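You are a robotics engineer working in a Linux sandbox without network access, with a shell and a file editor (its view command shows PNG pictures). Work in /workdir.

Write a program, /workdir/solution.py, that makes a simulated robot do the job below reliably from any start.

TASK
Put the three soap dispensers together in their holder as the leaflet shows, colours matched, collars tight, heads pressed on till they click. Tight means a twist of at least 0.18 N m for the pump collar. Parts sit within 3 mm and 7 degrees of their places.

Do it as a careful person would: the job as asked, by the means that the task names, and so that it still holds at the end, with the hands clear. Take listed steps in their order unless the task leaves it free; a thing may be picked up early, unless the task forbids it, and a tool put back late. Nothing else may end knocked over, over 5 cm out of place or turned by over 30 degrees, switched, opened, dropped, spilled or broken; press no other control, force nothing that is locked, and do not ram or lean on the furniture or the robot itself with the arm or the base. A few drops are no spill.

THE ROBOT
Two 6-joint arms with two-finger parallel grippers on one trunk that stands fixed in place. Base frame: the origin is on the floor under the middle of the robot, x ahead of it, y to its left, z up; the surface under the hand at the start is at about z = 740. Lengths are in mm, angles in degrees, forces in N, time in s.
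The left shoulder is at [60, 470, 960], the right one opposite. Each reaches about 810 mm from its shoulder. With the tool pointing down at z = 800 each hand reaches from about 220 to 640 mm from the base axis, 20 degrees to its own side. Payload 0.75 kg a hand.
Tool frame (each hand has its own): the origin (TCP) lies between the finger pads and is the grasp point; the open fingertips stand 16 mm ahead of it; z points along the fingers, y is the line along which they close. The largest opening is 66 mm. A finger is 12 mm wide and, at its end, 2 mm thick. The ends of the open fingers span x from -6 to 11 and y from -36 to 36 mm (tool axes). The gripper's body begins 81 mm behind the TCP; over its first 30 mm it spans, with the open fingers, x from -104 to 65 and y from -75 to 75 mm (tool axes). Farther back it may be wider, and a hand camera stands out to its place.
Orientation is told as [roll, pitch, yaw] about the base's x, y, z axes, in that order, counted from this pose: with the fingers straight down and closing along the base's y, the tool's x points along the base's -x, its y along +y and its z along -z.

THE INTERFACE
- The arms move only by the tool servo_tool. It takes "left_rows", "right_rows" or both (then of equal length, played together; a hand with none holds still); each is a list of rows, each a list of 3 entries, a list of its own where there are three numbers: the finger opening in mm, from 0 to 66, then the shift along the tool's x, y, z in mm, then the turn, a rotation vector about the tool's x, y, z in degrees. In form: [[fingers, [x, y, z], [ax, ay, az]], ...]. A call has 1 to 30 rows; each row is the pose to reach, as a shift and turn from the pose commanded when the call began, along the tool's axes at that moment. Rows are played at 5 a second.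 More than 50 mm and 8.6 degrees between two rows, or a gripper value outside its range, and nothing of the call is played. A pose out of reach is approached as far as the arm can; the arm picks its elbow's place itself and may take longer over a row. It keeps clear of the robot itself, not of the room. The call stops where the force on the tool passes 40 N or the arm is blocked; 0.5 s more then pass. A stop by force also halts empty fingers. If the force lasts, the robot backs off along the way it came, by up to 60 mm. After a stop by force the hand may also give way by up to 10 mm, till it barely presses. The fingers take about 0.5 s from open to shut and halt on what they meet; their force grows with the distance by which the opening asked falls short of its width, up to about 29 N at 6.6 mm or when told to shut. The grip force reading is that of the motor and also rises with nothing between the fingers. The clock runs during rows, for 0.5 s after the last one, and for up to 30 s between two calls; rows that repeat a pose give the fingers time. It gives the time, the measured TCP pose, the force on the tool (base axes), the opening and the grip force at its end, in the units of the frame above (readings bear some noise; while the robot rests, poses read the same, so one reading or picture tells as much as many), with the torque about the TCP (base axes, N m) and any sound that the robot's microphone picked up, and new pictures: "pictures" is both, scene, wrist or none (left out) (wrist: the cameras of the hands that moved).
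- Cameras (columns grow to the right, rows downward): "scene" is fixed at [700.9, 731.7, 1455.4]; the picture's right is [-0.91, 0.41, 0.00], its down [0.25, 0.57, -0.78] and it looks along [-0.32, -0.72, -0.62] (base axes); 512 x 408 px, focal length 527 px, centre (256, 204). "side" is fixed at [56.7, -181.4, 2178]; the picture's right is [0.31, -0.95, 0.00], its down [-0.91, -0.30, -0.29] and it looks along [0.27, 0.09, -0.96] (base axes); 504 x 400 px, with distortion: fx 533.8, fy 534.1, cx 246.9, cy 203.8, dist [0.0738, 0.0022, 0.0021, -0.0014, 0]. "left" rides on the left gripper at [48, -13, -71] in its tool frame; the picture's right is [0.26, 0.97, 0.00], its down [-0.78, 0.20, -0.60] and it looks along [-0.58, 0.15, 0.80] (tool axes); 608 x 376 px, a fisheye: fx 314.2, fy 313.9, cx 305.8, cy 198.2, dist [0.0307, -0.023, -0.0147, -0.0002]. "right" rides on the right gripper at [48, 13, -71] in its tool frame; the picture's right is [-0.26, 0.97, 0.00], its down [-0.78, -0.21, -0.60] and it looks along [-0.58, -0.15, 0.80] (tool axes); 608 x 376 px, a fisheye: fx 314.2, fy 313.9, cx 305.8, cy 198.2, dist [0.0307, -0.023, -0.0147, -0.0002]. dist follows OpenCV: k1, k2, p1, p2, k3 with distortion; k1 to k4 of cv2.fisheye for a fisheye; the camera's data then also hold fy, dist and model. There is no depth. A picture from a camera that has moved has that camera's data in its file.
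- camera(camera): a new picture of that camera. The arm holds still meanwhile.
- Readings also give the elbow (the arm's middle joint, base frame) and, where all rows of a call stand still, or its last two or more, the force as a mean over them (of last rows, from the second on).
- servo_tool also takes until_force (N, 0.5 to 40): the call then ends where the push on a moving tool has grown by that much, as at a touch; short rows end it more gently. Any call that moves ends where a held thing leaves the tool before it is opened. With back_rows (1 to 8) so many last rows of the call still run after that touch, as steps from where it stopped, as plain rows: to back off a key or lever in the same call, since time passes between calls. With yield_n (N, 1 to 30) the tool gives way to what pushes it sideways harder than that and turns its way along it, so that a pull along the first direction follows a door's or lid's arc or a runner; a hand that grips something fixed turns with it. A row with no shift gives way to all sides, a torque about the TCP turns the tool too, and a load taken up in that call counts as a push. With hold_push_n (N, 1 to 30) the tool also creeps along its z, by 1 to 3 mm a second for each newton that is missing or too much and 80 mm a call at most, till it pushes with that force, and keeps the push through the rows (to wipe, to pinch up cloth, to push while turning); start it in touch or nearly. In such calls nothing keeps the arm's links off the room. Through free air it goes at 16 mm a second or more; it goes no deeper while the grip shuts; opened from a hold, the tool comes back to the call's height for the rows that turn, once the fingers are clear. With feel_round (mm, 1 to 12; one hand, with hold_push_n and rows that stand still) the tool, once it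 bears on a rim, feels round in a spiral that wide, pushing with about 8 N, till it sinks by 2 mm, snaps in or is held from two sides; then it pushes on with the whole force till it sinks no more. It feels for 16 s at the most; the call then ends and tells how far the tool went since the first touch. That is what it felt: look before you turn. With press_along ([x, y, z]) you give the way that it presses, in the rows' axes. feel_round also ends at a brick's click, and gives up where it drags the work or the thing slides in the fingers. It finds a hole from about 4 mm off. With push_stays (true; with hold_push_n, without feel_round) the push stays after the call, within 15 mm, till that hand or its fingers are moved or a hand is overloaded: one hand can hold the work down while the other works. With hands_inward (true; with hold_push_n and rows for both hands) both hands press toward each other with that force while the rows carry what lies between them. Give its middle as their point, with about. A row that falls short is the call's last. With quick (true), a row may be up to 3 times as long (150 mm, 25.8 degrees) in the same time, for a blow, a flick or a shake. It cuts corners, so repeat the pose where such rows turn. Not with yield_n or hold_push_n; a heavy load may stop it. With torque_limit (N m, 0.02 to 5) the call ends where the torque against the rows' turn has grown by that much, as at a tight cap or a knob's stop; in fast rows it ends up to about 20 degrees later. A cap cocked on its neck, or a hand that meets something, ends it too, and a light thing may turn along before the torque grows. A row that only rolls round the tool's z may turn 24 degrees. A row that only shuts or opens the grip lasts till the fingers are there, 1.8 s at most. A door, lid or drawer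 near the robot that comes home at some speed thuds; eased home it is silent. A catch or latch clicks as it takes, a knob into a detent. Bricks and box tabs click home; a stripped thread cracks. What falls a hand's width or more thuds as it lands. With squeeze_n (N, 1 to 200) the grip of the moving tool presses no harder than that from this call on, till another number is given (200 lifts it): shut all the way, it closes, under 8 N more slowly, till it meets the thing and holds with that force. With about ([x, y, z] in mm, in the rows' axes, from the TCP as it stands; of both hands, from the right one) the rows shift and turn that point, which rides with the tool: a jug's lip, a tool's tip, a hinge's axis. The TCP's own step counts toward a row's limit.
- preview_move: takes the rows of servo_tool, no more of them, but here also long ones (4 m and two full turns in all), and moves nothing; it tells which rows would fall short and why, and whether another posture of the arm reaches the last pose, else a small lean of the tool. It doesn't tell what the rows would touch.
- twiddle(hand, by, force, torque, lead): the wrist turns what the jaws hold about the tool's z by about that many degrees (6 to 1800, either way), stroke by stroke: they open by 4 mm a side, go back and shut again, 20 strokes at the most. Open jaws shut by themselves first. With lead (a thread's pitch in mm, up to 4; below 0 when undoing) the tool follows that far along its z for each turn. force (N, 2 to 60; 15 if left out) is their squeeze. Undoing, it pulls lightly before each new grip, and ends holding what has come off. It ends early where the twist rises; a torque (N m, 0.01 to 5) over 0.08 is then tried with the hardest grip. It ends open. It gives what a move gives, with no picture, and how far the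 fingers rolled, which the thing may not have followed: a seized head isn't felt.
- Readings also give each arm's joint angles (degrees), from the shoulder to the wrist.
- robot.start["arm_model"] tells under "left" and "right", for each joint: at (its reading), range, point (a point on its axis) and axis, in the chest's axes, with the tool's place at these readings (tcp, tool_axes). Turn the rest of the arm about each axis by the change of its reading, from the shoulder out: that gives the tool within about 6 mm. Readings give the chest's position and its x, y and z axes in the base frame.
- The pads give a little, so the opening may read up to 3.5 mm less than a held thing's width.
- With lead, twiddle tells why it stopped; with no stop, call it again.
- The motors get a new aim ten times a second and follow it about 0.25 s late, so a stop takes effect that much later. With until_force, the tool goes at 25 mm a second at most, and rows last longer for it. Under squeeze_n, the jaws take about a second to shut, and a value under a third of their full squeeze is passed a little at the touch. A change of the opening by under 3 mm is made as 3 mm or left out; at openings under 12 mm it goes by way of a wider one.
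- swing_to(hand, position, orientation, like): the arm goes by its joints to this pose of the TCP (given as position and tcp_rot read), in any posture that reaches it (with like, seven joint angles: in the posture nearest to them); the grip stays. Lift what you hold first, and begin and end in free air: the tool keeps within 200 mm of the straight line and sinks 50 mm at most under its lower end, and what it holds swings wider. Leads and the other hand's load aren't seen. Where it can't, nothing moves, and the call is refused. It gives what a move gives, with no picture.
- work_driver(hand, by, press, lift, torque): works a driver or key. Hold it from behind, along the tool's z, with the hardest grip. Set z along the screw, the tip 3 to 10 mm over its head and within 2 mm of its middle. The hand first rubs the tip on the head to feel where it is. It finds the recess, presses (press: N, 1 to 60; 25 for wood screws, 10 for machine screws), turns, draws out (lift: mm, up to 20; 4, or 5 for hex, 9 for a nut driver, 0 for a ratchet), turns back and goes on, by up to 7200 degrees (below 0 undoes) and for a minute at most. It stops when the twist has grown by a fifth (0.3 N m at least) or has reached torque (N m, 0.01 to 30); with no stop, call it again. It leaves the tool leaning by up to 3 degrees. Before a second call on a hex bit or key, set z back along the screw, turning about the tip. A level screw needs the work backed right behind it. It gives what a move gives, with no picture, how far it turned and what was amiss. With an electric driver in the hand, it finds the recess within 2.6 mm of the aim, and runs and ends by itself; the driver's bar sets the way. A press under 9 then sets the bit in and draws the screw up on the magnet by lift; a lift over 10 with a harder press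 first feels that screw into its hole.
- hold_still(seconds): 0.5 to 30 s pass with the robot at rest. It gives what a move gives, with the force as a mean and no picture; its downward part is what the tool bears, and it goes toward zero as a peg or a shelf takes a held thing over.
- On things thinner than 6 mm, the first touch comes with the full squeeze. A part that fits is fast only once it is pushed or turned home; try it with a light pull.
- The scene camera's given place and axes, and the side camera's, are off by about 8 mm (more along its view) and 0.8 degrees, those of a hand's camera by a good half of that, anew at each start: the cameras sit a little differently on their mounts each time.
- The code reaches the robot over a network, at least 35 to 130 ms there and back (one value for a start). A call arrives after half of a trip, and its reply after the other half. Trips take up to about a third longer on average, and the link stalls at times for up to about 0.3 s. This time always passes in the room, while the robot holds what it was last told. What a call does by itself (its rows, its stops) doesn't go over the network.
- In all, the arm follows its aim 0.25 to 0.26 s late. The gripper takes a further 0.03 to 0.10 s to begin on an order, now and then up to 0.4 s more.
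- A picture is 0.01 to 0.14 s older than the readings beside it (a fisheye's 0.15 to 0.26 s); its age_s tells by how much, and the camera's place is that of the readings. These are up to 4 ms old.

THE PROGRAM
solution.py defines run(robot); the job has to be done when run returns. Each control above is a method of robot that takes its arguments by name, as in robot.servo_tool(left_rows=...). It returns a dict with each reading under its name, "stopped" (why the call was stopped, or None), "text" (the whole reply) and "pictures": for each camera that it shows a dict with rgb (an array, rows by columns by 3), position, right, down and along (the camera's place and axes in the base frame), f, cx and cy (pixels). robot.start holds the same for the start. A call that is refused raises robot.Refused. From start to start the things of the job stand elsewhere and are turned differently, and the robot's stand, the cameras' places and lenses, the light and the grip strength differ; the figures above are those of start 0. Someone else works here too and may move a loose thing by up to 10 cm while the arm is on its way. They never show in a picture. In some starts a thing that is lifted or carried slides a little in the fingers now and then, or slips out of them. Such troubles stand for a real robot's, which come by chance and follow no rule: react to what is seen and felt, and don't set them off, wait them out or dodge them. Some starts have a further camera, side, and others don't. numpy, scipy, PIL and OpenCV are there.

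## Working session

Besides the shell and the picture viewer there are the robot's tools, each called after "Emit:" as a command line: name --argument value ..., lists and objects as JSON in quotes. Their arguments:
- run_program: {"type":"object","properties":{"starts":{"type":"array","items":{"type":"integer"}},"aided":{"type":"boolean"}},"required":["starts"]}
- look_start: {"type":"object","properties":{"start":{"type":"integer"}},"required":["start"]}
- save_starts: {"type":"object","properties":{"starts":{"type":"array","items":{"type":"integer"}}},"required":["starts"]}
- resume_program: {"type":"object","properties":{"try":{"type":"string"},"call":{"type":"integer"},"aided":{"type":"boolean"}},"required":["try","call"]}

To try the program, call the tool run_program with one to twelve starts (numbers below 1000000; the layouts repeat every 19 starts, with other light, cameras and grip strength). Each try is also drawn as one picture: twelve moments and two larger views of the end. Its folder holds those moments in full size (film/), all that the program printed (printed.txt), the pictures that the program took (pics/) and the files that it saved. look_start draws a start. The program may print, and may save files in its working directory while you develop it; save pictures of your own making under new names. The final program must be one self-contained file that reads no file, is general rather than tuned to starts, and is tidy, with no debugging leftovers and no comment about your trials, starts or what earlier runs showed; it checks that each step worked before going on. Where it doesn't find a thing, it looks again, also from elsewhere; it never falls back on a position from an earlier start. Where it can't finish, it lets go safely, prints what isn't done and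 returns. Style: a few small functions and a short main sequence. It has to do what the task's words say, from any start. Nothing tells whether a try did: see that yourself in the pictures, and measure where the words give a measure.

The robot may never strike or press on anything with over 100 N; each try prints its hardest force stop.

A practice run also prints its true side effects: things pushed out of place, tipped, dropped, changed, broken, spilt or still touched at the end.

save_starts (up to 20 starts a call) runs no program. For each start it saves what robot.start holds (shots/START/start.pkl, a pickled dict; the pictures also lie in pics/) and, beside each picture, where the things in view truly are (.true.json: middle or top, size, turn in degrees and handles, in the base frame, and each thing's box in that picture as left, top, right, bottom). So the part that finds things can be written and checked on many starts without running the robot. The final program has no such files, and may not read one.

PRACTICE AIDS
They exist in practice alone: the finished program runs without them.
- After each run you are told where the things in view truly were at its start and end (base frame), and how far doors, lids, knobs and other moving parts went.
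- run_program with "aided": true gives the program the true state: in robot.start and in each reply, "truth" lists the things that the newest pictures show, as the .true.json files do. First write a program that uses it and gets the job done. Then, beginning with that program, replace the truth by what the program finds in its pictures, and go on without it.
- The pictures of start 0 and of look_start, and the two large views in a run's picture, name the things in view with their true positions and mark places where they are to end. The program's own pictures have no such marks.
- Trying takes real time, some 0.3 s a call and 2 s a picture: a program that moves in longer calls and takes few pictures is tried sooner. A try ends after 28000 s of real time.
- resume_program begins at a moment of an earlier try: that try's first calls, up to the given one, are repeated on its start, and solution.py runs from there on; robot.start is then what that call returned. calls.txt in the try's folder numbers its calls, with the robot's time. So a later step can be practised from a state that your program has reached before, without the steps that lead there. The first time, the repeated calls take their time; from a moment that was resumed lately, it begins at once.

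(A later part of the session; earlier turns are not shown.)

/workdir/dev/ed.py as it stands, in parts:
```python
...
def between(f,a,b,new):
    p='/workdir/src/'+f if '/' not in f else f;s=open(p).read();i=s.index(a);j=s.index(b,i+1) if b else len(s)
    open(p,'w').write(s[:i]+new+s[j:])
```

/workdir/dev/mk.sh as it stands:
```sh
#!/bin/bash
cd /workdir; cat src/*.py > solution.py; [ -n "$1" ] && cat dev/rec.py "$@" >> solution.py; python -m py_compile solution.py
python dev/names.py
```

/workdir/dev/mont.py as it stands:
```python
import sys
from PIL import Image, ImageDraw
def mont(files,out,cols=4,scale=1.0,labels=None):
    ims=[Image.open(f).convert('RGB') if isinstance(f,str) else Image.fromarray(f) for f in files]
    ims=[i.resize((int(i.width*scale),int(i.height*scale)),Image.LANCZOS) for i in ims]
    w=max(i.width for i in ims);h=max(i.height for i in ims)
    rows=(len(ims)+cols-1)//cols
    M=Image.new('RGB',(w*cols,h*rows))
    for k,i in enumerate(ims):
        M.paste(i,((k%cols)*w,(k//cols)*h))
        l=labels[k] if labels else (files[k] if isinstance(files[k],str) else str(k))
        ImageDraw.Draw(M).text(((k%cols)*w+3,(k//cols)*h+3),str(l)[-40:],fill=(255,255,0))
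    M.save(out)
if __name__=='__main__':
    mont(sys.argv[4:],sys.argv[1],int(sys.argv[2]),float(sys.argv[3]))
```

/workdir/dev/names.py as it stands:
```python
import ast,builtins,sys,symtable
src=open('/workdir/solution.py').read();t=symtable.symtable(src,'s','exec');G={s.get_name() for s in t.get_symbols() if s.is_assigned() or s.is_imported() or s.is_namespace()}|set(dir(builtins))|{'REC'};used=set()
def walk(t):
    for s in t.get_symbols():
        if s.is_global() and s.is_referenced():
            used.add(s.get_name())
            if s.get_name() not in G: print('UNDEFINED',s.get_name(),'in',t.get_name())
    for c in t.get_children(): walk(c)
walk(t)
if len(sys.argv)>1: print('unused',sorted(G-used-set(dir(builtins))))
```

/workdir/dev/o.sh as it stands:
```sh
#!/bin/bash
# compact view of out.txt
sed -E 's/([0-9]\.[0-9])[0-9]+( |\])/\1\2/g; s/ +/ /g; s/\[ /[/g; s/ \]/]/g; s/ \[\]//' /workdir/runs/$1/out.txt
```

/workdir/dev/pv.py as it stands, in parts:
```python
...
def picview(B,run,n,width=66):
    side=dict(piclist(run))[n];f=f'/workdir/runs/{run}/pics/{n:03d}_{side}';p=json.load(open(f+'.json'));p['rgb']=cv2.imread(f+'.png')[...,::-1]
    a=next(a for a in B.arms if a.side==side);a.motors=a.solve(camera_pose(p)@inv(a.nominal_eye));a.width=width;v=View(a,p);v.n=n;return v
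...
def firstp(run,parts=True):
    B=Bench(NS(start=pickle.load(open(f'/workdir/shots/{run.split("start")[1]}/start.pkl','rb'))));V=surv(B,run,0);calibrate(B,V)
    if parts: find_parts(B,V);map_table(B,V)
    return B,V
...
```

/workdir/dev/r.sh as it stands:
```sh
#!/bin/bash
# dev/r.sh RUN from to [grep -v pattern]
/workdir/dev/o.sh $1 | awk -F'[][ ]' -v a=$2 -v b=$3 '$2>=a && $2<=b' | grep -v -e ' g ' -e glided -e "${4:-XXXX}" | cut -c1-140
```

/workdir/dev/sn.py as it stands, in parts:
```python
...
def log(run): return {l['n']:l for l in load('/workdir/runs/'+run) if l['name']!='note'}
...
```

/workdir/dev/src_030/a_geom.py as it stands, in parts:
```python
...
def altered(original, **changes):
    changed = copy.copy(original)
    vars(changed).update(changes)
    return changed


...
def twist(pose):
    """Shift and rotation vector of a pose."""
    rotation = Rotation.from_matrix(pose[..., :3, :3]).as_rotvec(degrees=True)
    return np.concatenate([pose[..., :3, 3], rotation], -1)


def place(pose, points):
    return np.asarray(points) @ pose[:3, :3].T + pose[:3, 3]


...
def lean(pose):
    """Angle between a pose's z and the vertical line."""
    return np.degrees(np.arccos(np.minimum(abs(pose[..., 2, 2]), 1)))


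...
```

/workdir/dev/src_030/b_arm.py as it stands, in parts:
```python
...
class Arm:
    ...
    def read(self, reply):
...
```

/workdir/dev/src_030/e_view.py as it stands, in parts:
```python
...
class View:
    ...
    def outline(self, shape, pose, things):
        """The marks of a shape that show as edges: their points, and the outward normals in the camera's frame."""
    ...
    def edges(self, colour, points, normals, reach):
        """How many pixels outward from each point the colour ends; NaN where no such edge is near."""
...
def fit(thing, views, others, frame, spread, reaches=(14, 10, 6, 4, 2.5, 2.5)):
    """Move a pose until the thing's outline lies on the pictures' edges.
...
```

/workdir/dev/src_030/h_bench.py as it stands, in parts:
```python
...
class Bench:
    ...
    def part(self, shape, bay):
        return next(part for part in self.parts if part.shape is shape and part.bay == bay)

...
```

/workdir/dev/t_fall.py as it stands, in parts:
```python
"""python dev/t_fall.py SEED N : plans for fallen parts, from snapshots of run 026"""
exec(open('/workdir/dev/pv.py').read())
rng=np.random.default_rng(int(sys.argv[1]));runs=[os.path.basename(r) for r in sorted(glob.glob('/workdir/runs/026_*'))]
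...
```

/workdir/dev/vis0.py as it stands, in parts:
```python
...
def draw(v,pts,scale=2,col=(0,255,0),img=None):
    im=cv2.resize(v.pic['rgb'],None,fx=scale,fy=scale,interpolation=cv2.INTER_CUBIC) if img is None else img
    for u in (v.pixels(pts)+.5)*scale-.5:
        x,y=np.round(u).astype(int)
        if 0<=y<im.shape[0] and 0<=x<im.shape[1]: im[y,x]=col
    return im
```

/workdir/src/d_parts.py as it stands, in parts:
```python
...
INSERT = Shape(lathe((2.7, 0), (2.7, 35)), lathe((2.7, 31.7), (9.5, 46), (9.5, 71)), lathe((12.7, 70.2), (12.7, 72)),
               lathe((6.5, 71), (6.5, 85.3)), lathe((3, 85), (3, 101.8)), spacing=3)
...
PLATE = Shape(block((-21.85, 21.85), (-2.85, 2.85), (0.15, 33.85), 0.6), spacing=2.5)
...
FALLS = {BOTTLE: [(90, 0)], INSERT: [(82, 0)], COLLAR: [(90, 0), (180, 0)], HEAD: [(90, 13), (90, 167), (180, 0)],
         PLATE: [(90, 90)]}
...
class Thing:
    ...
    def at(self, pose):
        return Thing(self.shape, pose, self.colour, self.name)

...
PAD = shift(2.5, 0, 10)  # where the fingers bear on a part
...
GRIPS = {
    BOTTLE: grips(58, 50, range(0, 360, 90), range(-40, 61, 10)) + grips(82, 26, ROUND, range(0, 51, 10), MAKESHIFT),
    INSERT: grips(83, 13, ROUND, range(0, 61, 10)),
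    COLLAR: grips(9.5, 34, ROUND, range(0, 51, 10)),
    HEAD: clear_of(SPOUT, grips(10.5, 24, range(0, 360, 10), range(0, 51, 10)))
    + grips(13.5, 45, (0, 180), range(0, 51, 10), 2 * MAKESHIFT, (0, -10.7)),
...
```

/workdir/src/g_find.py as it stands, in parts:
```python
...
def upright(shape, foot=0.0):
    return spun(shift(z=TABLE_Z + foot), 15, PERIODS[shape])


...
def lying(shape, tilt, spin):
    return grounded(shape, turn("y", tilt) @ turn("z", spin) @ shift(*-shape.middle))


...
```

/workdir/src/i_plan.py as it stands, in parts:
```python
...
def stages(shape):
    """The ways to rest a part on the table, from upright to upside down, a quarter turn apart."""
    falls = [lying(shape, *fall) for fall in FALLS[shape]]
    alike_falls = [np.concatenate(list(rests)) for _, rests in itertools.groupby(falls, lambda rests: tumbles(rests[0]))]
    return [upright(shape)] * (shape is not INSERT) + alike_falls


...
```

View /workdir/runs/031_start203/film.png

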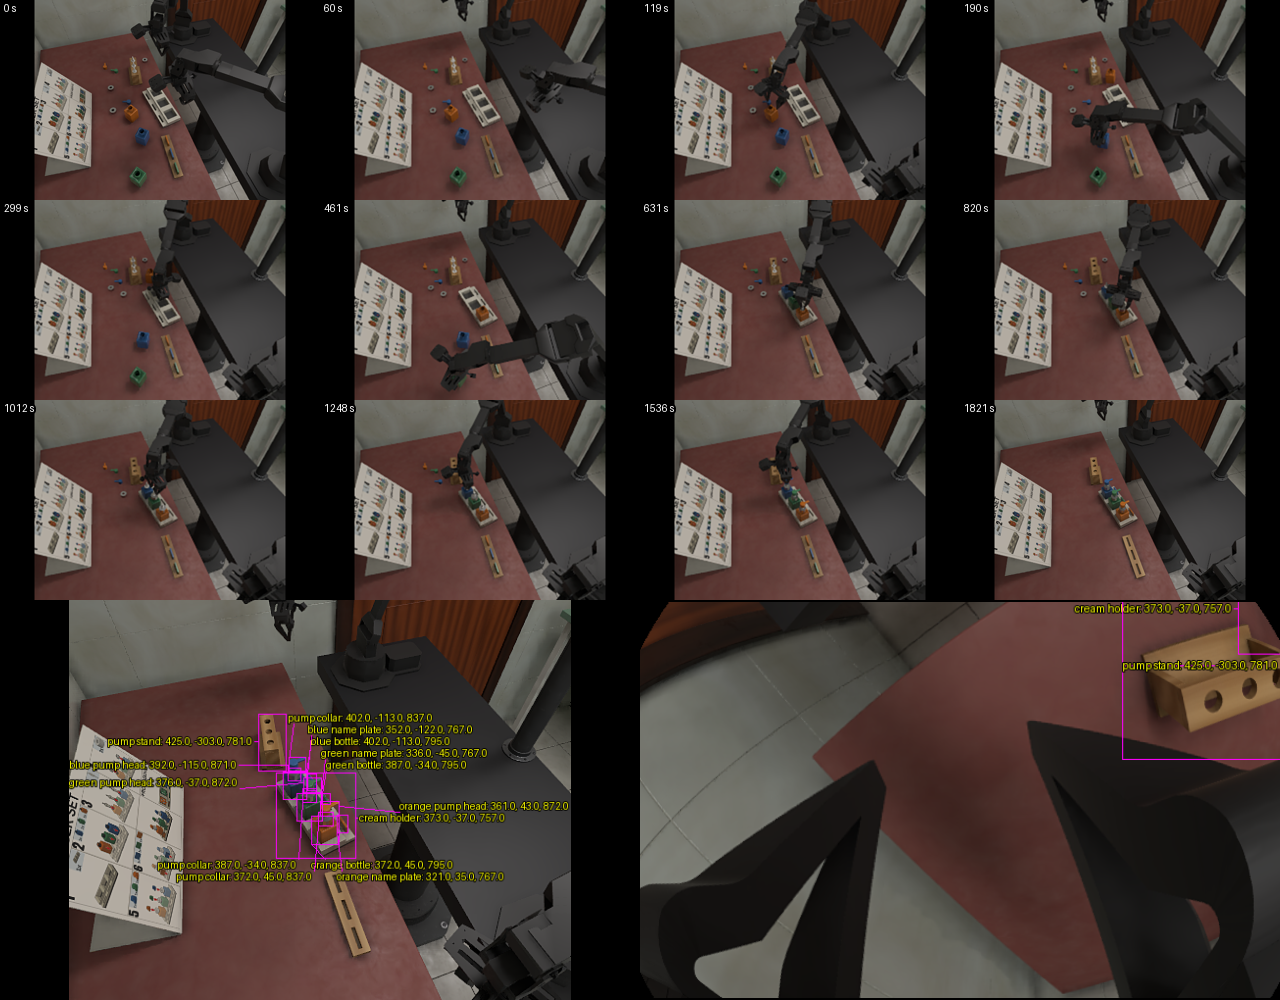

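```bash
cd /workdir; ls runs/031_start209 runs/031_start209/film | head -40; sed -n 1124p solution.py; head -c 600 runs/031_start209/calls.txt; cat dev/pv.py | head -40; cat dev/pp.py dev/pq.py; df -h /workdir | tail -1
```

```text
runs/031_start209:
calls.txt
film
film.png
pics
printed.txt
solution.py

runs/031_start209/film:
00_0s.png
01_59s.png
02_126s.png
03_208s.png
04_326s.png
05_497s.png
06_689s.png
07_903s.png
08_1115s.png
09_1374s.png
10_1697s.png
11_2031s.png
    alike_falls = [np.concatenate(list(rests)) for _, rests in itertools.groupby(falls, lambda rests: tumbles(rests[0]))]
1 4.8 s servo_tool
2 9.8 s servo_tool
3 10.5 s servo_tool
4 14.3 s servo_tool
5 15.1 s servo_tool
6 19.7 s servo_tool
7 20.5 s servo_tool
8 24.9 s servo_tool
9 25.6 s servo_tool
10 29.4 s servo_tool
11 30.2 s servo_tool
12 34.0 s servo_tool
13 34.7 s servo_tool
14 38.9 s servo_tool
15 39.7 s servo_tool
16 43.5 s servo_tool
17 44.2 s servo_tool
18 48.0 s servo_tool
19 48.8 s servo_tool
20 52.2 s servo_tool
21 53.0 s servo_tool
22 59.0 s servo_tool
23 59.8 s servo_tool
24 63.5 s servo_tool
25 64.3 s servo_tool
26 68.9 s servo_tool
27 69.7 s servo_tool
28 74.0 s servo_tool
29 74.8 s servo_tool
30"""exec: benches and views from the pics of a run without logs. B,V=firstp(run); v=picview(B,run,n,width)"""
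exec(open('/workdir/dev/sn.py').read())
import json,re,time
def piclist(run): return sorted((int(m[1]),m[2]) for f in glob.glob(f'/workdir/runs/{run}/pics/*.png') if (m:=re.search(r'/(\d+)_(left|right).png',f)) and int(m[1]))
def picview(B,run,n,width=66):
    side=dict(piclist(run))[n];f=f'/workdir/runs/{run}/pics/{n:03d}_{side}';p=json.load(open(f+'.json'));p['rgb']=cv2.imread(f+'.png')[...,::-1]
    a=next(a for a in B.arms if a.side==side);a.motors=a.solve(camera_pose(p)@inv(a.nominal_eye));a.width=width;v=View(a,p);v.n=n;return v
def surv(B,run,first): return [picview(B,run,n) for n,_ in [x for x in piclist(run) if x[0]>=first][:20]]
def firstp(run,parts=True):
    B=Bench(NS(start=pickle.load(open(f'/workdir/shots/{run.split("start")[1]}/start.pkl','rb'))));V=surv(B,run,0);calibrate(B,V)
    if parts: find_parts(B,V);map_table(B,V)
    return B,V
def seat(B,*shapes):
    for p in B.parts:
        if p.shape in shapes: p.pose=B.holder.pose@p.seat;p.done=True
"""python dev/pp.py RUN from to [cols] [scale] : montage of the program's pictures"""
import sys,glob,re,numpy as np,cv2; sys.path.insert(0,'/workdir/dev')
from mont import mont
r,a,b=sys.argv[1],int(sys.argv[2]),int(sys.argv[3]);F=sorted((int(re.search(r'/(\d+)_\w+.png',f)[1]),f) for f in glob.glob(f'/workdir/runs/{r}/pics/*.png'))
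F=[x for x in F if a<=x[0]<=b];print([n for n,_ in F])
if len(sys.argv)>4: mont([(255*(cv2.imread(f)[...,::-1]/255)**.75).astype(np.uint8) for _,f in F],'/workdir/v/a.png',int(sys.argv[4]),float(sys.argv[5]),[n for n,_ in F])
"""python dev/pq.py cols scale RUN n n n RUN n n.. : montage of chosen pictures"""
import sys,glob,re,numpy as np,cv2; sys.path.insert(0,'/workdir/dev')
from mont import mont
F=[]
for a in sys.argv[3:]:
    if '_' in a: r=a
    else: F.append((r[-3:]+' '+a,[f for f in glob.glob(f'/workdir/runs/{r}/pics/{int(a):03d}_*.png')][0]))
mont([(255*(cv2.imread(f)[...,::-1]/255)**.75).astype(np.uint8) for _,f in F],'/workdir/v/a.png',int(sys.argv[1]),float(sys.argv[2]),[n for n,_ in F])
/dev/vda        252G  8.5G   73G  11% /
```

```bash
cd /workdir && python dev/pp.py 031_start205 900 1300; python dev/pp.py 031_start209 0 1300
```

```text
[903, 905, 916, 918, 947, 950, 969, 971, 985, 1001, 1003, 1015, 1017, 1043, 1045, 1048, 1059, 1061, 1086, 1089, 1102, 1104, 1129, 1131, 1144, 1160, 1164, 1176, 1178, 1180, 1196, 1198, 1200, 1202, 1205, 1207, 1209, 1211, 1213, 1215, 1217, 1219, 1221, 1223, 1225, 1227, 1229, 1231, 1233, 1235, 1237, 1240, 1252, 1254, 1279, 1282, 1285, 1287]
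[0, 0, 0, 0, 4, 6, 9, 12, 15, 18, 20, 23, 26, 28, 31, 33, 36, 39, 42, 45, 47, 50, 53, 55, 58, 72, 88, 92, 104, 119, 123, 134, 136, 138, 140, 143, 145, 147, 149, 154, 158, 172, 174, 191, 193, 222, 224, 236, 238, 269, 274, 287, 289, 319, 321, 335, 337, 371, 373, 386, 388, 425, 428, 438, 440, 475, 480, 485, 487, 489, 491, 494, 496, 498, 500, 502, 504, 507, 509, 512, 514, 516, 518, 520, 522, 524, 526, 529, 542, 544, 566, 640, 642, 656, 658, 678, 756, 760, 771, 773, 775, 791, 793, 795, 798, 800, 802, 804, 806, 808, 810, 812, 814, 816, 818, 820, 822, 825, 827, 829, 831, 833, 835, 848, 850, 868, 939, 945, 958, 974, 978, 990, 992, 1021, 1023, 1025, 1038, 1054, 1059, 1073, 1075, 1098, 1101, 1103, 1116, 1118, 1143, 1145, 1148, 1159, 1162, 1187, 1190, 1203, 1205, 1231, 1233, 1246, 1262, 1267, 1281, 1283]
```

Emit:
save_starts --starts '[205,209]'

```text
shots/205: start.pkl, pics/000_scene.true.json, pics/000_right.true.json, pics/000_left.true.json, pics/000_side.true.json
shots/209: start.pkl, pics/000_scene.true.json, pics/000_right.true.json, pics/000_left.true.json, pics/000_side.true.json
```

```bash
cd /workdir && python dev/pq.py 3 0.72 031_start205 1176 1178 1180 1196 1252 1254 031_start209 760 771 773 775 791 835
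```

```text
(no output)
```

View /workdir/v/a.png

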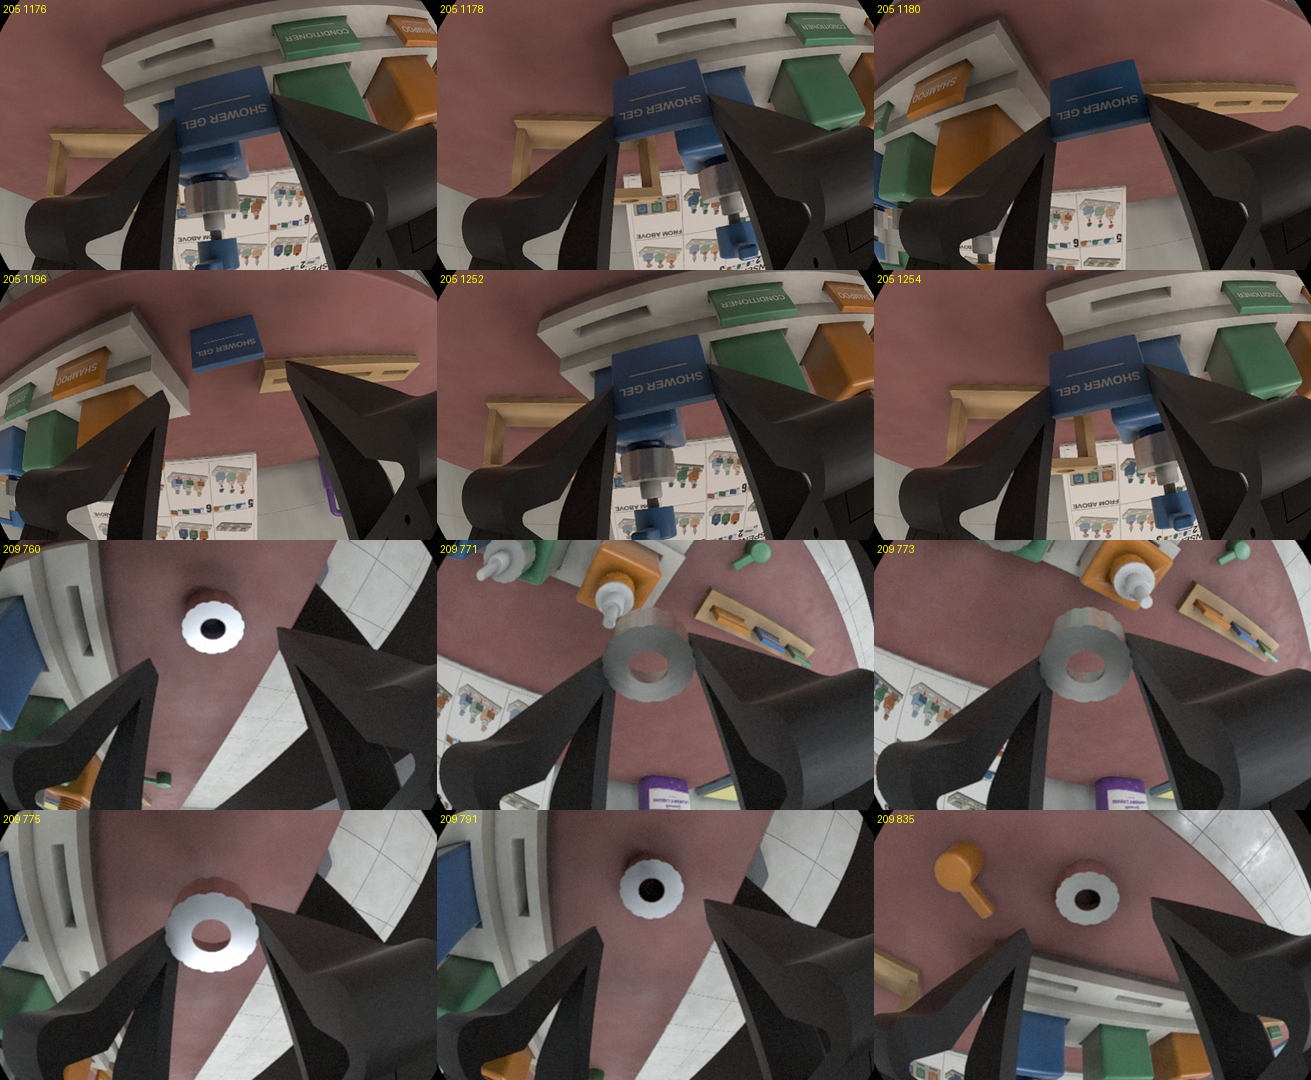

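```bash
cd /workdir && cat > /tmp/a.py <<'E'
exec(open('/workdir/dev/pv.py').read())
run='031_start205';B,V=firstp(run,False);p=B.part(PLATE,'blue');items=[]
for ns in ([1176,1178],[1252,1254],[1180]):
    W=[picview(B,run,n,43) for n in ns];arm=W[0].arm
    W=[altered(v,motors=arm.motors,in_hand=v.in_hand[:2]) for v in W];pad=arm.pose@PAD;R=[]
    for grip,_,_ in GRIPS[PLATE][:13]:
        pose,share=fit(p.at(arm.pose@inv(grip)),W,[],pad,(3,1,3,2,4,4),(20,14,10,6,4,2.5,2.5));R.append((share,pose,lean(grip)))
    print(ns,[(round(float(l)),round(float(s),2)) for s,_,l in R])
    s,pose,_=max(R,key=lambda r:r[0]);print(twist(inv(pose)@pad))
    for v in W:
        pts,nn=v.outline(PLATE,pose,[]);seen=place(inv(v.pose)@pose,pts);e=v.edges('blue',seen,nn,2.5);ok=abs(e)<1.5
        im=draw(v,seen[ok],2.5,(0,255,0));im=draw(v,seen[~ok],2.5,(255,0,0),im);items.append(im[180:560,550:1020])
mont(items,'/workdir/v/a.png',3,1,list(range(len(items))))
E
python /tmp/a.py; grep -h -B0 ' grip ' runs/02[56]_*/out.txt runs/030_*/out.txt | awk '{print $NF}' | sort -n | head -30 | tr '\n' ' '
```

```text
[1176, 1178] [(10, 0.27), (5, 0.12), (0, 0.28), (5, 0.4), (10, 0.4), (15, 0.41), (20, 0.4), (25, 0.33), (30, 0.33), (35, 0.43), (40, 0.43), (45, 0.27), (50, 0.33)]
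[   0.35   -1.81   25.87 -108.23  108.87   32.68]
[1252, 1254] [(10, 0.5), (5, 0.49), (0, 0.45), (5, 0.48), (10, 0.75), (15, 0.74), (20, 0.74), (25, 0.73), (30, 0.75), (35, 0.75), (40, 0.75), (45, 0.73), (50, 0.7)]
[   0.1    -1.02   27.07 -109.63  109.28   30.88]
[1180] [(10, 0.63), (5, 0.65), (0, 0.63), (5, 0.63), (10, 0.68), (15, 1.0), (20, 1.0), (25, 1.0), (30, 1.0), (35, 1.0), (40, 1.0), (45, 0.98), (50, 0.89)]
[   0.23    0.59   29.78 -109.71  112.24   27.22]
-- -- -- -- -- -- -- -- -- -- -- -- -- -- -- -- -- -- -- -- -- -- -- -- -- -- -- -- -- -- 
```

View /workdir/v/a.png

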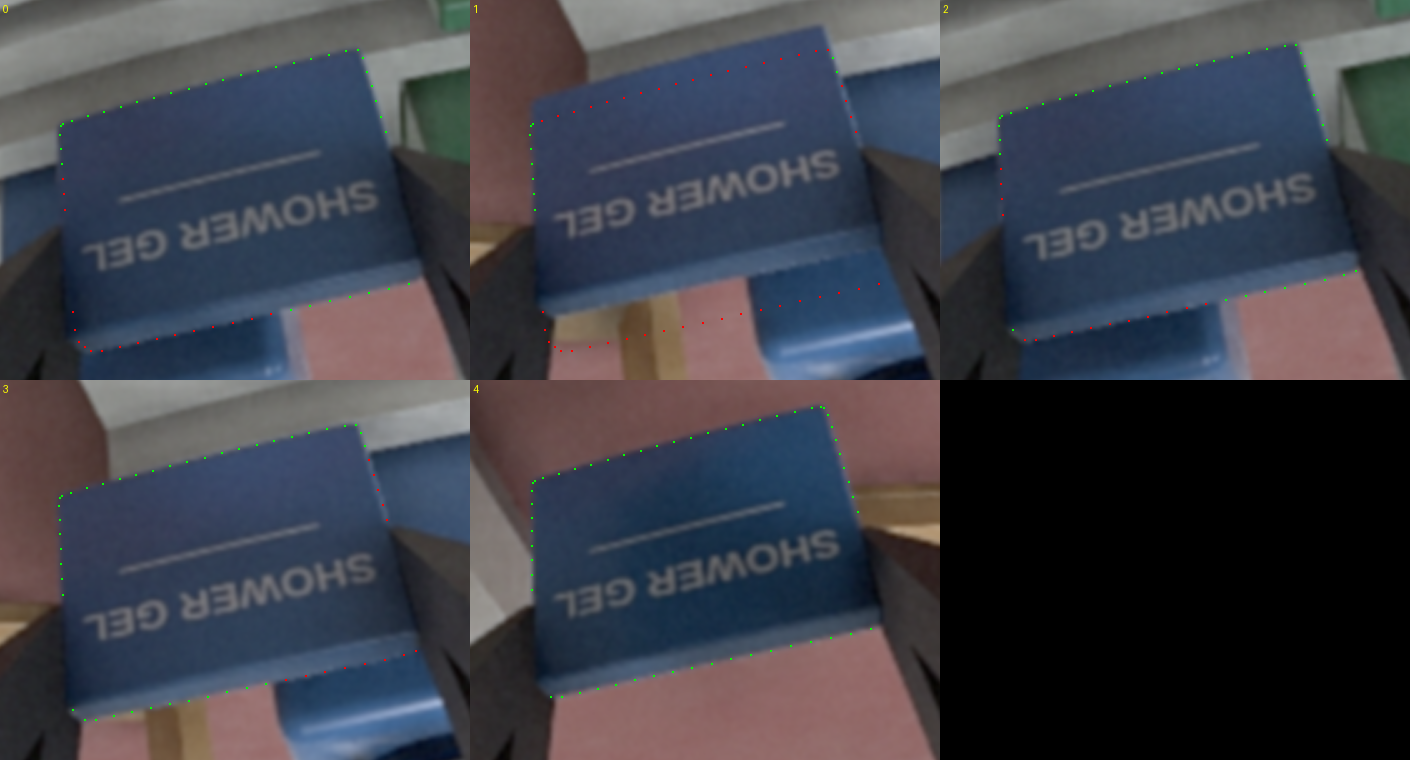

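```bash
cd /workdir && cat > /tmp/e.py <<'E'
exec(open('/workdir/dev/ed.py').read())
between('i_plan.py','def stages','def plan_stopover','''def stages(shape):
    """The ways to rest a part on the table, from upright to upside down, a quarter turn apart."""
    rests = [upright(shape)] * (shape is not INSERT) + [lying(shape, *fall) for fall in FALLS[shape]]
    return [np.array(list(poses)) for _, poses in itertools.groupby(np.concatenate(rests), tumbles)]


''')
E
python /tmp/e.py; python dev/t_fall.py 1 8; grep -c 'not seen in the fingers' runs/*/out.txt runs/*/printed.txt | grep -v ':0'
```

```text
bottle (90, 0) [472.   6.] 18 l30/60>0 r10/10>0 0 s
pump insert (82, 0) [ 522. -235.] 10 r0/0>1 r20/62>0 1 s
collar (90, 0) [ 542. -210.] 2 m r20/20>1 r50/40>0 r0/0>0 7 s
collar (180, 0) [ 344. -304.] 30 r40/50>1 r40/50>0 r0/0>0 16 s
pump head (90, 13) [ 439. -281.] 30 r10/10>1 r40/50>0 r0/0>0 48 s
pump head (90, 167) [ 285. -302.] 30 r50/40>0 r40/40>0 l0/0>0 4 s
pump head (180, 0) [408.   9.] 7 m NONE untakeable 0 s
name plate (90, 90) [428. 120.] 13 l10/10>1 l30/60>0 l0/0>0 r30/30>0 7 s
runs/021_start8/out.txt:5
runs/023_start15/out.txt:1
runs/024_start35/out.txt:1
runs/030_start114/out.txt:1
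runs/010_start7/printed.txt:2
runs/021_start8/printed.txt:2
runs/023_start15/printed.txt:1
runs/024_start35/printed.txt:1
runs/030_start114/printed.txt:1
runs/031_start205/printed.txt:1
```

```bash
cd /workdir && dev/mk.sh /dev/null
```

```text
(no output)
```

Emit:
run_program --starts '[110,114,30,16,35,103]' --aided false

```text
start 110: the program ran to its end; ended at 2697 s after 1497 calls; force stops 0; side effects: none; picture: runs/033_start110/film.png
truly, at the start (base frame, mm): cream holder middle [433.0, 74.0, 757.0], turned 174.0 degrees; orange bottle middle [516.0, 388.0, 785.0], turned -10.0 degrees; pump insert middle [505.0, -181.0, 803.0], turned 73.0 degrees; orange name plate middle [385.0, 192.0, 761.0], turned -89.0 degrees; green bottle middle [573.0, 230.0, 785.0], turned 79.0 degrees; pump insert middle [492.0, -224.0, 803.0], turned 73.0 degrees; green name plate middle [383.0, 324.0, 761.0], turned -89.0 degrees; blue bottle middle [330.0, -41.0, 785.0], turned 14.0 degrees; pump insert middle [478.0, -267.0, 803.0], turned 73.0 degrees; blue name plate middle [384.0, 258.0, 761.0], turned -89.0 degrees; pump collar middle [621.0, 51.0, 748.0], turned 3.0 degrees; orange pump head middle [375.0, -210.0, 749.0], turned -136.0 degrees; pump collar middle [393.0, -112.0, 748.0], turned -119.0 degrees; green pump head middle [411.0, -31.0, 749.0], turned -112.0 degrees; pump collar middle [616.0, -68.0, 748.0], turned -62.0 degrees; blue pump head middle [626.0, -293.0, 749.0], turned -46.0 degrees
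truly, at the end (base frame, mm): cream holder middle [364.0, -44.0, 757.0], turned -78.0 degrees; orange bottle middle [362.0, 37.0, 795.0], turned -78.0 degrees; pump insert middle [363.0, 37.0, 821.0], turned 94.0 degrees; orange name plate middle [310.0, 26.0, 767.0], turned -78.0 degrees; green bottle middle [381.0, -55.0, 799.0], turned 13.0 degrees; pump insert middle [385.0, -72.0, 819.0], turned 85.0 degrees; green name plate middle [328.0, -52.0, 767.0], turned -78.0 degrees; blue bottle middle [395.0, -120.0, 795.0], turned 102.0 degrees; pump insert middle [395.0, -120.0, 821.0], turned 47.0 degrees; blue name plate middle [344.0, -129.0, 767.0], turned -79.0 degrees; pump collar middle [387.0, -81.0, 832.0], turned -96.0 degrees; orange pump head middle [349.0, 40.0, 862.0], turned -109.0 degrees; pump collar middle [362.0, 37.0, 837.0], turned -111.0 degrees; green pump head middle [470.0, 287.0, 749.0], turned -120.0 degrees; pump collar middle [395.0, -120.0, 837.0], turned -56.0 degrees; blue pump head middle [385.0, -122.0, 872.0], turned -78.0 degrees
Trouble: the right arm stopped: stopped in row 14 (right hand): the held thing left the tool; the commanded pose is now the measured one.
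Trouble: the collar (green) is not seen in the fingers.
Trouble: the collar (green) is not where it should be.
The collar (green) is not found.
Trouble: the pump head (orange) is not where it should be.
The pump head (orange) is not found.
Not done: collar (green), pump head (green), pump head (orange)

start 114: the program ran to its end; ended at 1806 s after 1100 calls; force stops 0; side effects: none; picture: runs/033_start114/film.png
truly, at the start (base frame, mm): cream holder middle [421.0, -77.0, 757.0], turned -88.0 degrees; orange bottle middle [386.0, 387.0, 785.0], turned -75.0 degrees; pump insert middle [461.0, -263.0, 803.0], turned 88.0 degrees; orange name plate middle [356.0, 175.0, 761.0], turned -75.0 degrees; green bottle middle [435.0, 238.0, 785.0], turned -67.0 degrees; pump insert middle [460.0, -308.0, 803.0], turned 88.0 degrees; green name plate middle [321.0, 303.0, 761.0], turned -75.0 degrees; blue bottle middle [565.0, -64.0, 785.0], turned 1.0 degrees; pump insert middle [458.0, -353.0, 803.0], turned 88.0 degrees; blue name plate middle [339.0, 239.0, 761.0], turned -75.0 degrees; pump collar middle [311.0, -64.0, 748.0], turned -111.0 degrees; orange pump head middle [298.0, -193.0, 749.0], turned 143.0 degrees; pump collar middle [658.0, -378.0, 748.0], turned 178.0 degrees; green pump head middle [307.0, 66.0, 749.0], turned 112.0 degrees; pump collar middle [595.0, -268.0, 748.0], turned -99.0 degrees; blue pump head middle [309.0, -311.0, 749.0], turned -146.0 degrees
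truly, at the end (base frame, mm): cream holder middle [374.0, -37.0, 757.0], turned -81.0 degrees; orange bottle middle [376.0, 45.0, 795.0], turned -171.0 degrees; orange name plate middle [324.0, 36.0, 767.0], turned -81.0 degrees; green bottle middle [388.0, -35.0, 795.0], turned -81.0 degrees; green name plate middle [336.0, -43.0, 767.0], turned 99.0 degrees; blue bottle middle [399.0, -115.0, 795.0], turned 9.0 degrees; pump insert middle [399.0, -115.0, 821.0], turned 126.0 degrees; blue name plate middle [348.0, -122.0, 767.0], turned 99.0 degrees; pump collar middle [376.0, 45.0, 837.0], turned -146.0 degrees; orange pump head middle [365.0, 43.0, 872.0], turned -81.0 degrees; pump collar middle [399.0, -115.0, 837.0], turned -149.0 degrees; green pump head middle [377.0, -37.0, 872.0], turned -81.0 degrees; pump collar middle [388.0, -35.0, 837.0], turned -68.0 degrees; blue pump head middle [389.0, -117.0, 872.0], turned -80.0 degrees; pump stand middle [459.0, -309.0, 781.0], turned -92.0 degrees; sign stand middle [334.0, 241.0, 746.0], turned -75.0 degrees
Trouble: the pump head (green) is not where it should be.
Not done: nothing

start 30: the program ran to its end; ended at 2035 s after 1263 calls; force stops 0; side effects: none; picture: runs/033_start30/film.png
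truly, at the start (base frame, mm): cream holder middle [509.0, 85.0, 757.0], turned -112.0 degrees; orange bottle middle [426.0, 293.0, 785.0], turned -143.0 degrees; pump insert middle [466.0, -143.0, 803.0], turned 106.0 degrees; orange name plate middle [298.0, 131.0, 761.0], turned -99.0 degrees; green bottle middle [507.0, 383.0, 785.0], turned 62.0 degrees; pump insert middle [479.0, -186.0, 803.0], turned 106.0 degrees; green name plate middle [319.0, 261.0, 761.0], turned -99.0 degrees; blue bottle middle [298.0, 455.0, 785.0], turned -12.0 degrees; pump insert middle [491.0, -230.0, 803.0], turned 106.0 degrees; blue name plate middle [308.0, 196.0, 761.0], turned -99.0 degrees; pump collar middle [347.0, -274.0, 748.0], turned -29.0 degrees; orange pump head middle [278.0, -259.0, 749.0], turned -154.0 degrees; pump collar middle [271.0, -161.0, 748.0], turned 21.0 degrees; green pump head middle [369.0, -177.0, 749.0], turned -123.0 degrees; pump collar middle [577.0, -169.0, 748.0], turned 28.0 degrees; blue pump head middle [690.0, -285.0, 749.0], turned 24.0 degrees
truly, at the end (base frame, mm): cream holder middle [367.0, -16.0, 757.0], turned -112.0 degrees; orange bottle middle [410.0, 52.0, 795.0], turned -112.0 degrees; pump insert middle [410.0, 52.0, 821.0], turned 128.0 degrees; orange name plate middle [362.0, 72.0, 767.0], turned -112.0 degrees; green bottle middle [380.0, -22.0, 795.0], turned 68.0 degrees; green name plate middle [332.0, -3.0, 767.0], turned 68.0 degrees; blue bottle middle [349.0, -96.0, 795.0], turned 158.0 degrees; pump insert middle [380.0, -21.0, 821.0], turned 130.0 degrees; blue name plate middle [302.0, -76.0, 767.0], turned 69.0 degrees; pump collar middle [380.0, -22.0, 837.0], turned -12.0 degrees; orange pump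 head middle [400.0, 56.0, 871.0], turned -113.0 degrees; pump collar middle [410.0, 52.0, 837.0], turned -18.0 degrees; green pump head middle [370.0, -17.0, 871.0], turned -112.0 degrees; pump collar middle [349.0, -96.0, 837.0], turned 17.0 degrees; blue pump head middle [339.0, -92.0, 872.0], turned -112.0 degrees; sign stand middle [305.0, 197.0, 746.0], turned -98.0 degrees
Trouble: there is no way to move the collar (blue).
Not done: nothing

start 16: the program ran to its end; ended at 1732 s after 1120 calls; force stops 0; side effects: none; picture: runs/033_start16/film.png
truly, at the start (base frame, mm): cream holder middle [464.0, -107.0, 757.0], turned -15.0 degrees; orange bottle middle [578.0, 92.0, 785.0], turned 118.0 degrees; pump insert middle [490.0, -335.0, 803.0], turned 103.0 degrees; orange name plate middle [412.0, 92.0, 761.0], turned -84.0 degrees; green bottle middle [504.0, 201.0, 785.0], turned -46.0 degrees; pump insert middle [500.0, -379.0, 803.0], turned 103.0 degrees; green name plate middle [398.0, 223.0, 761.0], turned -84.0 degrees; blue bottle middle [479.0, 79.0, 785.0], turned -92.0 degrees; pump insert middle [509.0, -423.0, 803.0], turned 103.0 degrees; blue name plate middle [405.0, 157.0, 761.0], turned -84.0 degrees; pump collar middle [295.0, -247.0, 748.0], turned -178.0 degrees; orange pump head middle [379.0, -334.0, 749.0], turned 84.0 degrees; pump collar middle [293.0, -34.0, 748.0], turned -110.0 degrees; green pump head middle [362.0, -253.0, 749.0], turned -6.0 degrees; pump collar middle [448.0, -579.0, 748.0], turned -48.0 degrees; blue pump head middle [418.0, -248.0, 749.0], turned -88.0 degrees
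truly, at the end (base frame, mm): cream holder middle [383.0, -127.0, 757.0], turned -1.0 degrees; orange bottle middle [303.0, -111.0, 795.0], turned 89.0 degrees; pump insert middle [383.0, -112.0, 821.0], turned 120.0 degrees; orange name plate middle [303.0, -163.0, 767.0], turned -1.0 degrees; green bottle middle [383.0, -112.0, 795.0], turned -91.0 degrees; pump insert middle [303.0, -111.0, 821.0], turned 147.0 degrees; green name plate middle [383.0, -165.0, 767.0], turned 179.0 degrees; blue bottle middle [463.0, -114.0, 795.0], turned -91.0 degrees; pump insert middle [464.0, -113.0, 821.0], turned 125.0 degrees; blue name plate middle [463.0, -166.0, 767.0], turned 179.0 degrees; pump collar middle [383.0, -112.0, 837.0], turned 177.0 degrees; orange pump head middle [303.0, -122.0, 872.0], turned -1.0 degrees; pump collar middle [303.0, -111.0, 837.0], turned -57.0 degrees; green pump head middle [383.0, -123.0, 872.0], turned -1.0 degrees; pump collar middle [463.0, -114.0, 837.0], turned 8.0 degrees; blue pump head middle [463.0, -124.0, 871.0], turned -1.0 degrees
Not done: nothing

start 35: the program ran to its end; ended at 1748 s after 1149 calls; force stops 0; side effects: none; picture: runs/033_start35/film.png
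truly, at the start (base frame, mm): cream holder middle [464.0, -107.0, 757.0], turned -15.0 degrees; orange bottle middle [578.0, 92.0, 785.0], turned 118.0 degrees; pump insert middle [490.0, -335.0, 803.0], turned 102.0 degrees; orange name plate middle [412.0, 92.0, 761.0], turned -84.0 degrees; green bottle middle [504.0, 201.0, 785.0], turned -46.0 degrees; pump insert middle [500.0, -379.0, 803.0], turned 102.0 degrees; green name plate middle [398.0, 223.0, 761.0], turned -84.0 degrees; blue bottle middle [479.0, 79.0, 785.0], turned -92.0 degrees; pump insert middle [509.0, -423.0, 803.0], turned 102.0 degrees; blue name plate middle [405.0, 157.0, 761.0], turned -84.0 degrees; pump collar middle [295.0, -248.0, 748.0], turned -178.0 degrees; orange pump head middle [379.0, -334.0, 749.0], turned 84.0 degrees; pump collar middle [293.0, -34.0, 748.0], turned -110.0 degrees; green pump head middle [362.0, -253.0, 749.0], turned -6.0 degrees; pump collar middle [448.0, -579.0, 748.0], turned -48.0 degrees; blue pump head middle [417.0, -248.0, 749.0], turned -88.0 degrees
truly, at the end (base frame, mm): cream holder middle [383.0, -124.0, 757.0], turned -1.0 degrees; orange bottle middle [303.0, -108.0, 795.0], turned 89.0 degrees; pump insert middle [384.0, -109.0, 821.0], turned 136.0 degrees; orange name plate middle [303.0, -160.0, 767.0], turned -1.0 degrees; green bottle middle [384.0, -110.0, 795.0], turned -91.0 degrees; pump insert middle [303.0, -108.0, 821.0], turned 147.0 degrees; green name plate middle [383.0, -161.0, 767.0], turned 179.0 degrees; blue bottle middle [463.0, -111.0, 795.0], turned -91.0 degrees; pump insert middle [463.0, -111.0, 821.0], turned 148.0 degrees; blue name plate middle [463.0, -164.0, 767.0], turned 179.0 degrees; pump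 collar middle [384.0, -110.0, 837.0], turned 174.0 degrees; orange pump head middle [303.0, -119.0, 872.0], turned -3.0 degrees; pump collar middle [303.0, -108.0, 837.0], turned -53.0 degrees; green pump head middle [383.0, -120.0, 872.0], turned -2.0 degrees; pump collar middle [463.0, -111.0, 837.0], turned 9.0 degrees; blue pump head middle [463.0, -122.0, 871.0], turned -2.0 degrees
Not done: nothing

start 103: the program ran to its end; ended at 1836 s after 1107 calls; force stops 0; side effects: none; picture: runs/033_start103/film.png
truly, at the start (base frame, mm): cream holder middle [415.0, -134.0, 757.0], turned -105.0 degrees; orange bottle middle [579.0, -143.0, 785.0], turned 111.0 degrees; pump insert middle [460.0, -321.0, 803.0], turned 87.0 degrees; orange name plate middle [269.0, -19.0, 761.0], turned -97.0 degrees; green bottle middle [525.0, 88.0, 785.0], turned -89.0 degrees; pump insert middle [458.0, -366.0, 803.0], turned 87.0 degrees; green name plate middle [285.0, 112.0, 761.0], turned -97.0 degrees; blue bottle middle [481.0, 325.0, 785.0], turned 134.0 degrees; pump insert middle [456.0, -411.0, 803.0], turned 87.0 degrees; blue name plate middle [277.0, 46.0, 761.0], turned -97.0 degrees; pump collar middle [452.0, -476.0, 748.0], turned -90.0 degrees; orange pump head middle [307.0, -411.0, 749.0], turned -80.0 degrees; pump collar middle [291.0, -229.0, 748.0], turned 26.0 degrees; green pump head middle [573.0, -296.0, 749.0], turned 27.0 degrees; pump collar middle [664.0, -384.0, 748.0], turned 5.0 degrees; blue pump head middle [361.0, -472.0, 749.0], turned 135.0 degrees
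truly, at the end (base frame, mm): cream holder middle [380.0, -44.0, 757.0], turned -93.0 degrees; orange bottle middle [397.0, 36.0, 795.0], turned 175.0 degrees; pump insert middle [398.0, 36.0, 821.0], turned 91.0 degrees; orange name plate middle [345.0, 38.0, 767.0], turned -93.0 degrees; green bottle middle [394.0, -44.0, 795.0], turned 176.0 degrees; pump insert middle [394.0, -45.0, 821.0], turned 129.0 degrees; green name plate middle [342.0, -42.0, 767.0], turned 87.0 degrees; blue bottle middle [390.0, -124.0, 795.0], turned 178.0 degrees; pump insert middle [390.0, -125.0, 821.0], turned 115.0 degrees; blue name plate middle [338.0, -122.0, 767.0], turned -93.0 degrees; pump collar middle [394.0, -44.0, 837.0], turned -131.0 degrees; orange pump head middle [387.0, 36.0, 872.0], turned -93.0 degrees; pump collar middle [397.0, 36.0, 837.0], turned 169.0 degrees; green pump head middle [383.0, -45.0, 871.0], turned -90.0 degrees; pump collar middle [390.0, -124.0, 837.0], turned 28.0 degrees; blue pump head middle [379.0, -124.0, 871.0], turned -92.0 degrees
Not done: nothing
```

```bash
cd /workdir && dev/o.sh 033_start110 | grep -e INSTALL -e TROUBLE -e MISSING | cut -c1-110 | sed -n 8,40p; dev/o.sh 033_start30 | grep -B3 -A0 TROUBLE | cut -c1-140;  dev/o.sh 033_start30 | grep -e ASIDE -e 'slide ' | cut -c1-160
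```

```text
[493 722] INSTALL collar (orange)
[603 892] INSTALL collar (green)
[694 1062] TROUBLE the right arm stopped: stopped in row 14 (right hand): the held thing left the tool; the co
[738 1164] MISSING
[738 1164] INSTALL collar (blue)
[850 1336] INSTALL collar (green)
[865 1362] TROUBLE the collar (green) is not seen in the fingers 
[879 1380] TROUBLE the collar (green) is not where it should be 
[919 1476] MISSING ['collar (green)']
[961 1581] MISSING ['collar (green)']
[1001 1679] MISSING ['collar (green)']
[1043 1783] MISSING ['collar (green)']
[1043 1783] INSTALL pump head (orange)
[1077 1860] TROUBLE the pump head (orange) is not where it should be 
[1117 1960] MISSING ['pump head (orange)']
[1159 2090] MISSING ['pump head (orange)']
[1199 2205] MISSING ['pump head (orange)']
[1239 2317] MISSING ['pump head (orange)']
[1239 2317] INSTALL pump head (blue)
[1310 2438] INSTALL name plate (orange)
[1350 2495] INSTALL name plate (green)
[1387 2545] INSTALL name plate (blue)
[1494 2687] INSTALL pump head (blue)
[106 223] follow [0.2 -0.2 0.9 0. 0.1 -0.2] 0.9 28.3 [-2. 3.5 2.]
[110 229] track holder 0 0 0 0.9 0.95
[110 229] recheck holder [0.1 -0.4 0.9 -0.1 -0.2 -0.1]
[110 229] TROUBLE there is no way to move the collar (blue) 
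[41 105] slide [507.8 85.7 740. -0. -0. -111.3] [370. -20. 740. -0. -0. -110.] ['pump head (green)'] [-40. 0.]
[41 105] ASIDE pump head (green) [340. -200. 740. 0. 0. -75.]
[152 340] slide [365.4 -14.8 740. -0. -0. -111.7] [370. -20. 740. -0. -0. -110.] [-0. 0.]
[891 1445] ASIDE pump head (orange) [280. 40. 740. -0. -0. -165.]
[1007 1630] ASIDE pump head (blue) [600. -260. 740. 0. 0. 135.]
```

```bash
cd /workdir && dev/r.sh 033_start110 640 700 track; dev/o.sh 033_start110 | grep -e '^.738' | grep -e collar -e bottle | cut -c1-100; dev/r.sh 033_start110 850 880; dev/r.sh 033_start110 1043 1077 'fallen\|^.1043.*track'; cat > /tmp/a.py <<'E'
exec(open('/workdir/dev/sn.py').read())
run='033_start110';L=log(run)
for n in L:
    if 600<n<900 and L[n]['r'].get('pictures'): print(n,end=' ')
print([(n,L[n]['r']['heard']) for n in L if L[n]['r'].get('heard')])
E
python /tmp/a.py
```

```text
[641 960] grasp right 0.0 [-0.7 0. 0.1 -0.3 -0.4 0.3] 32.6
[641 960] turn -150 12.8 -9 [-0.6 -0.3 -0.1] [-1.7 -3.7 2.1] 32.6
[642 964] turn -50 12.0 0 [-2.8 -0.6 -0.2] [-3.9 -4.5 1.7] 32.6
[643 967] turn 50 11.1 0 [-3.3 3.1 -0.5] [4.5 5.1 7.2] 32.2
[655 986] grasp right 0.0 [-1.9 0.9 3.5 -0.7 -0.6 -0.7] 32.2
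[655 986] turn -150 10.3 -4 [-1.3 -1.6 -3.5] [-2.4 -2.8 0.7] 32.2
[656 989] turn -50 9.5 -2 [-4. 2. -3.4] [-1.1 -1.8 1.9] 32.2
[657 992] turn 50 8.6 1 [-3.2 3.1 -2.9] [1.3 3. 5.] 32.2
[667 1009] grasp right 0.0 [-0.2 0.1 0.3 -0.3 0.1 0.2] 32.6
[667 1009] turn -150 7.8 -2 [-0.2 -0.2 -0.3] [1.4 2.2 1.3] 32.6
[668 1013] turn -50 7.0 -3 [-3.2 0.2 0.2] [-3.3 -3.4 2.2] 32.6
[669 1016] turn 50 6.1 -1 [-4.3 3.4 0.3] [-1.4 -2.1 3.5] 32.6
[680 1034] grasp right 0.0 [-0.1 -0.3 4.5 -0.2 -0.2 -0.5] 32.2
[680 1034] turn -150 5.3 -8 [-0.2 0.2 -4.5] [0.4 1. -0.6] 32.2
[681 1037] turn -50 4.5 -1 [-2.3 1.6 -4.6] [2.9 4.3 2.1] 32.2
[682 1040] turn 50 3.6 -3 [-3.6 3.3 -3.8] [-1.9 -3.8 0.] 32.2
[693 1058] grasp right 0.0 [0.4 -0.9 0.9 -0.4 0.1 -0.7] 32.6
[693 1058] turn -150 2.8 -3 [0. 0.9 -0.9] [-6. -5.8 -0.1] 32.6
[694 1062] TROUBLE the right arm stopped: stopped in row 14 (right hand): the held thing left the tool; the commanded pose is now the measur
[738 1164] track collar (blue) 0 0 0 1.0 1.0
[738 1164] track collar (green) 0 -7 0 0.6 0.81
[738 1164] INSTALL collar (blue)
[850 1336] track collar (blue) 0 0 0 0.9 0.94
[850 1336] recheck collar (blue) [-0.2 0. -0. -0. 0. 1.9]
[850 1336] INSTALL collar (green)
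[852 1344] track collar (green) 0 7 0 0.9 0.96
[852 1344] recheck collar (green) [0.6 9.8 -0.7 -0.2 0.1 2.8]
[860 1353] grasp right 3.5 [0.4 -0.3 0.4 -0. 0.1 -0.] 32.9
[865 1362] TROUBLE the collar (green) is not seen in the fingers 
[867 1366] grip [-0.3 0.2 1.3 1.9 0.7 0.4] 0.69
[875 1375] set [3.4 -1.2 9.] 0
[879 1380] TROUBLE the collar (green) is not where it should be 
[1043 1783] MISSING ['collar (green)']
[1043 1783] INSTALL pump head (orange)
[1045 1819] track pump head (orange) 0 0 0 0.9 1.0
[1045 1819] recheck pump head (orange) [-0.5 -0.8 -0.4 0. -0. -0.9]
[1052 1827] grasp right 9.9 [-0.4 -0. -0.3 -0.3 0.1 0.2] 22.6
[1057 1837] grip [0.2 0.2 -0.6 0.6 -0.7 -0.3] 0.89
[1057 1837] track collar (orange) 0 0 0 0.9 0.99
[1057 1837] recheck collar (orange) [0.2 1.4 0. 0. -0. 0.4]
[1069 1850] rim [0.1 0.5 10.8]
[1073 1854] down [1.2 2.6 10.7] [4.5 7.8 9.2]
[1077 1860] TROUBLE the pump head (orange) is not where it should be 
603 605 618 620 632 699 701 703 705 707 709 711 713 715 717 720 722 724 726 728 730 732 734 736 738 741 753 755 777 850 852 863 865 867 879 881 883 885 887 889 891 893 895 897 899 [(1304, 'snap')]
```

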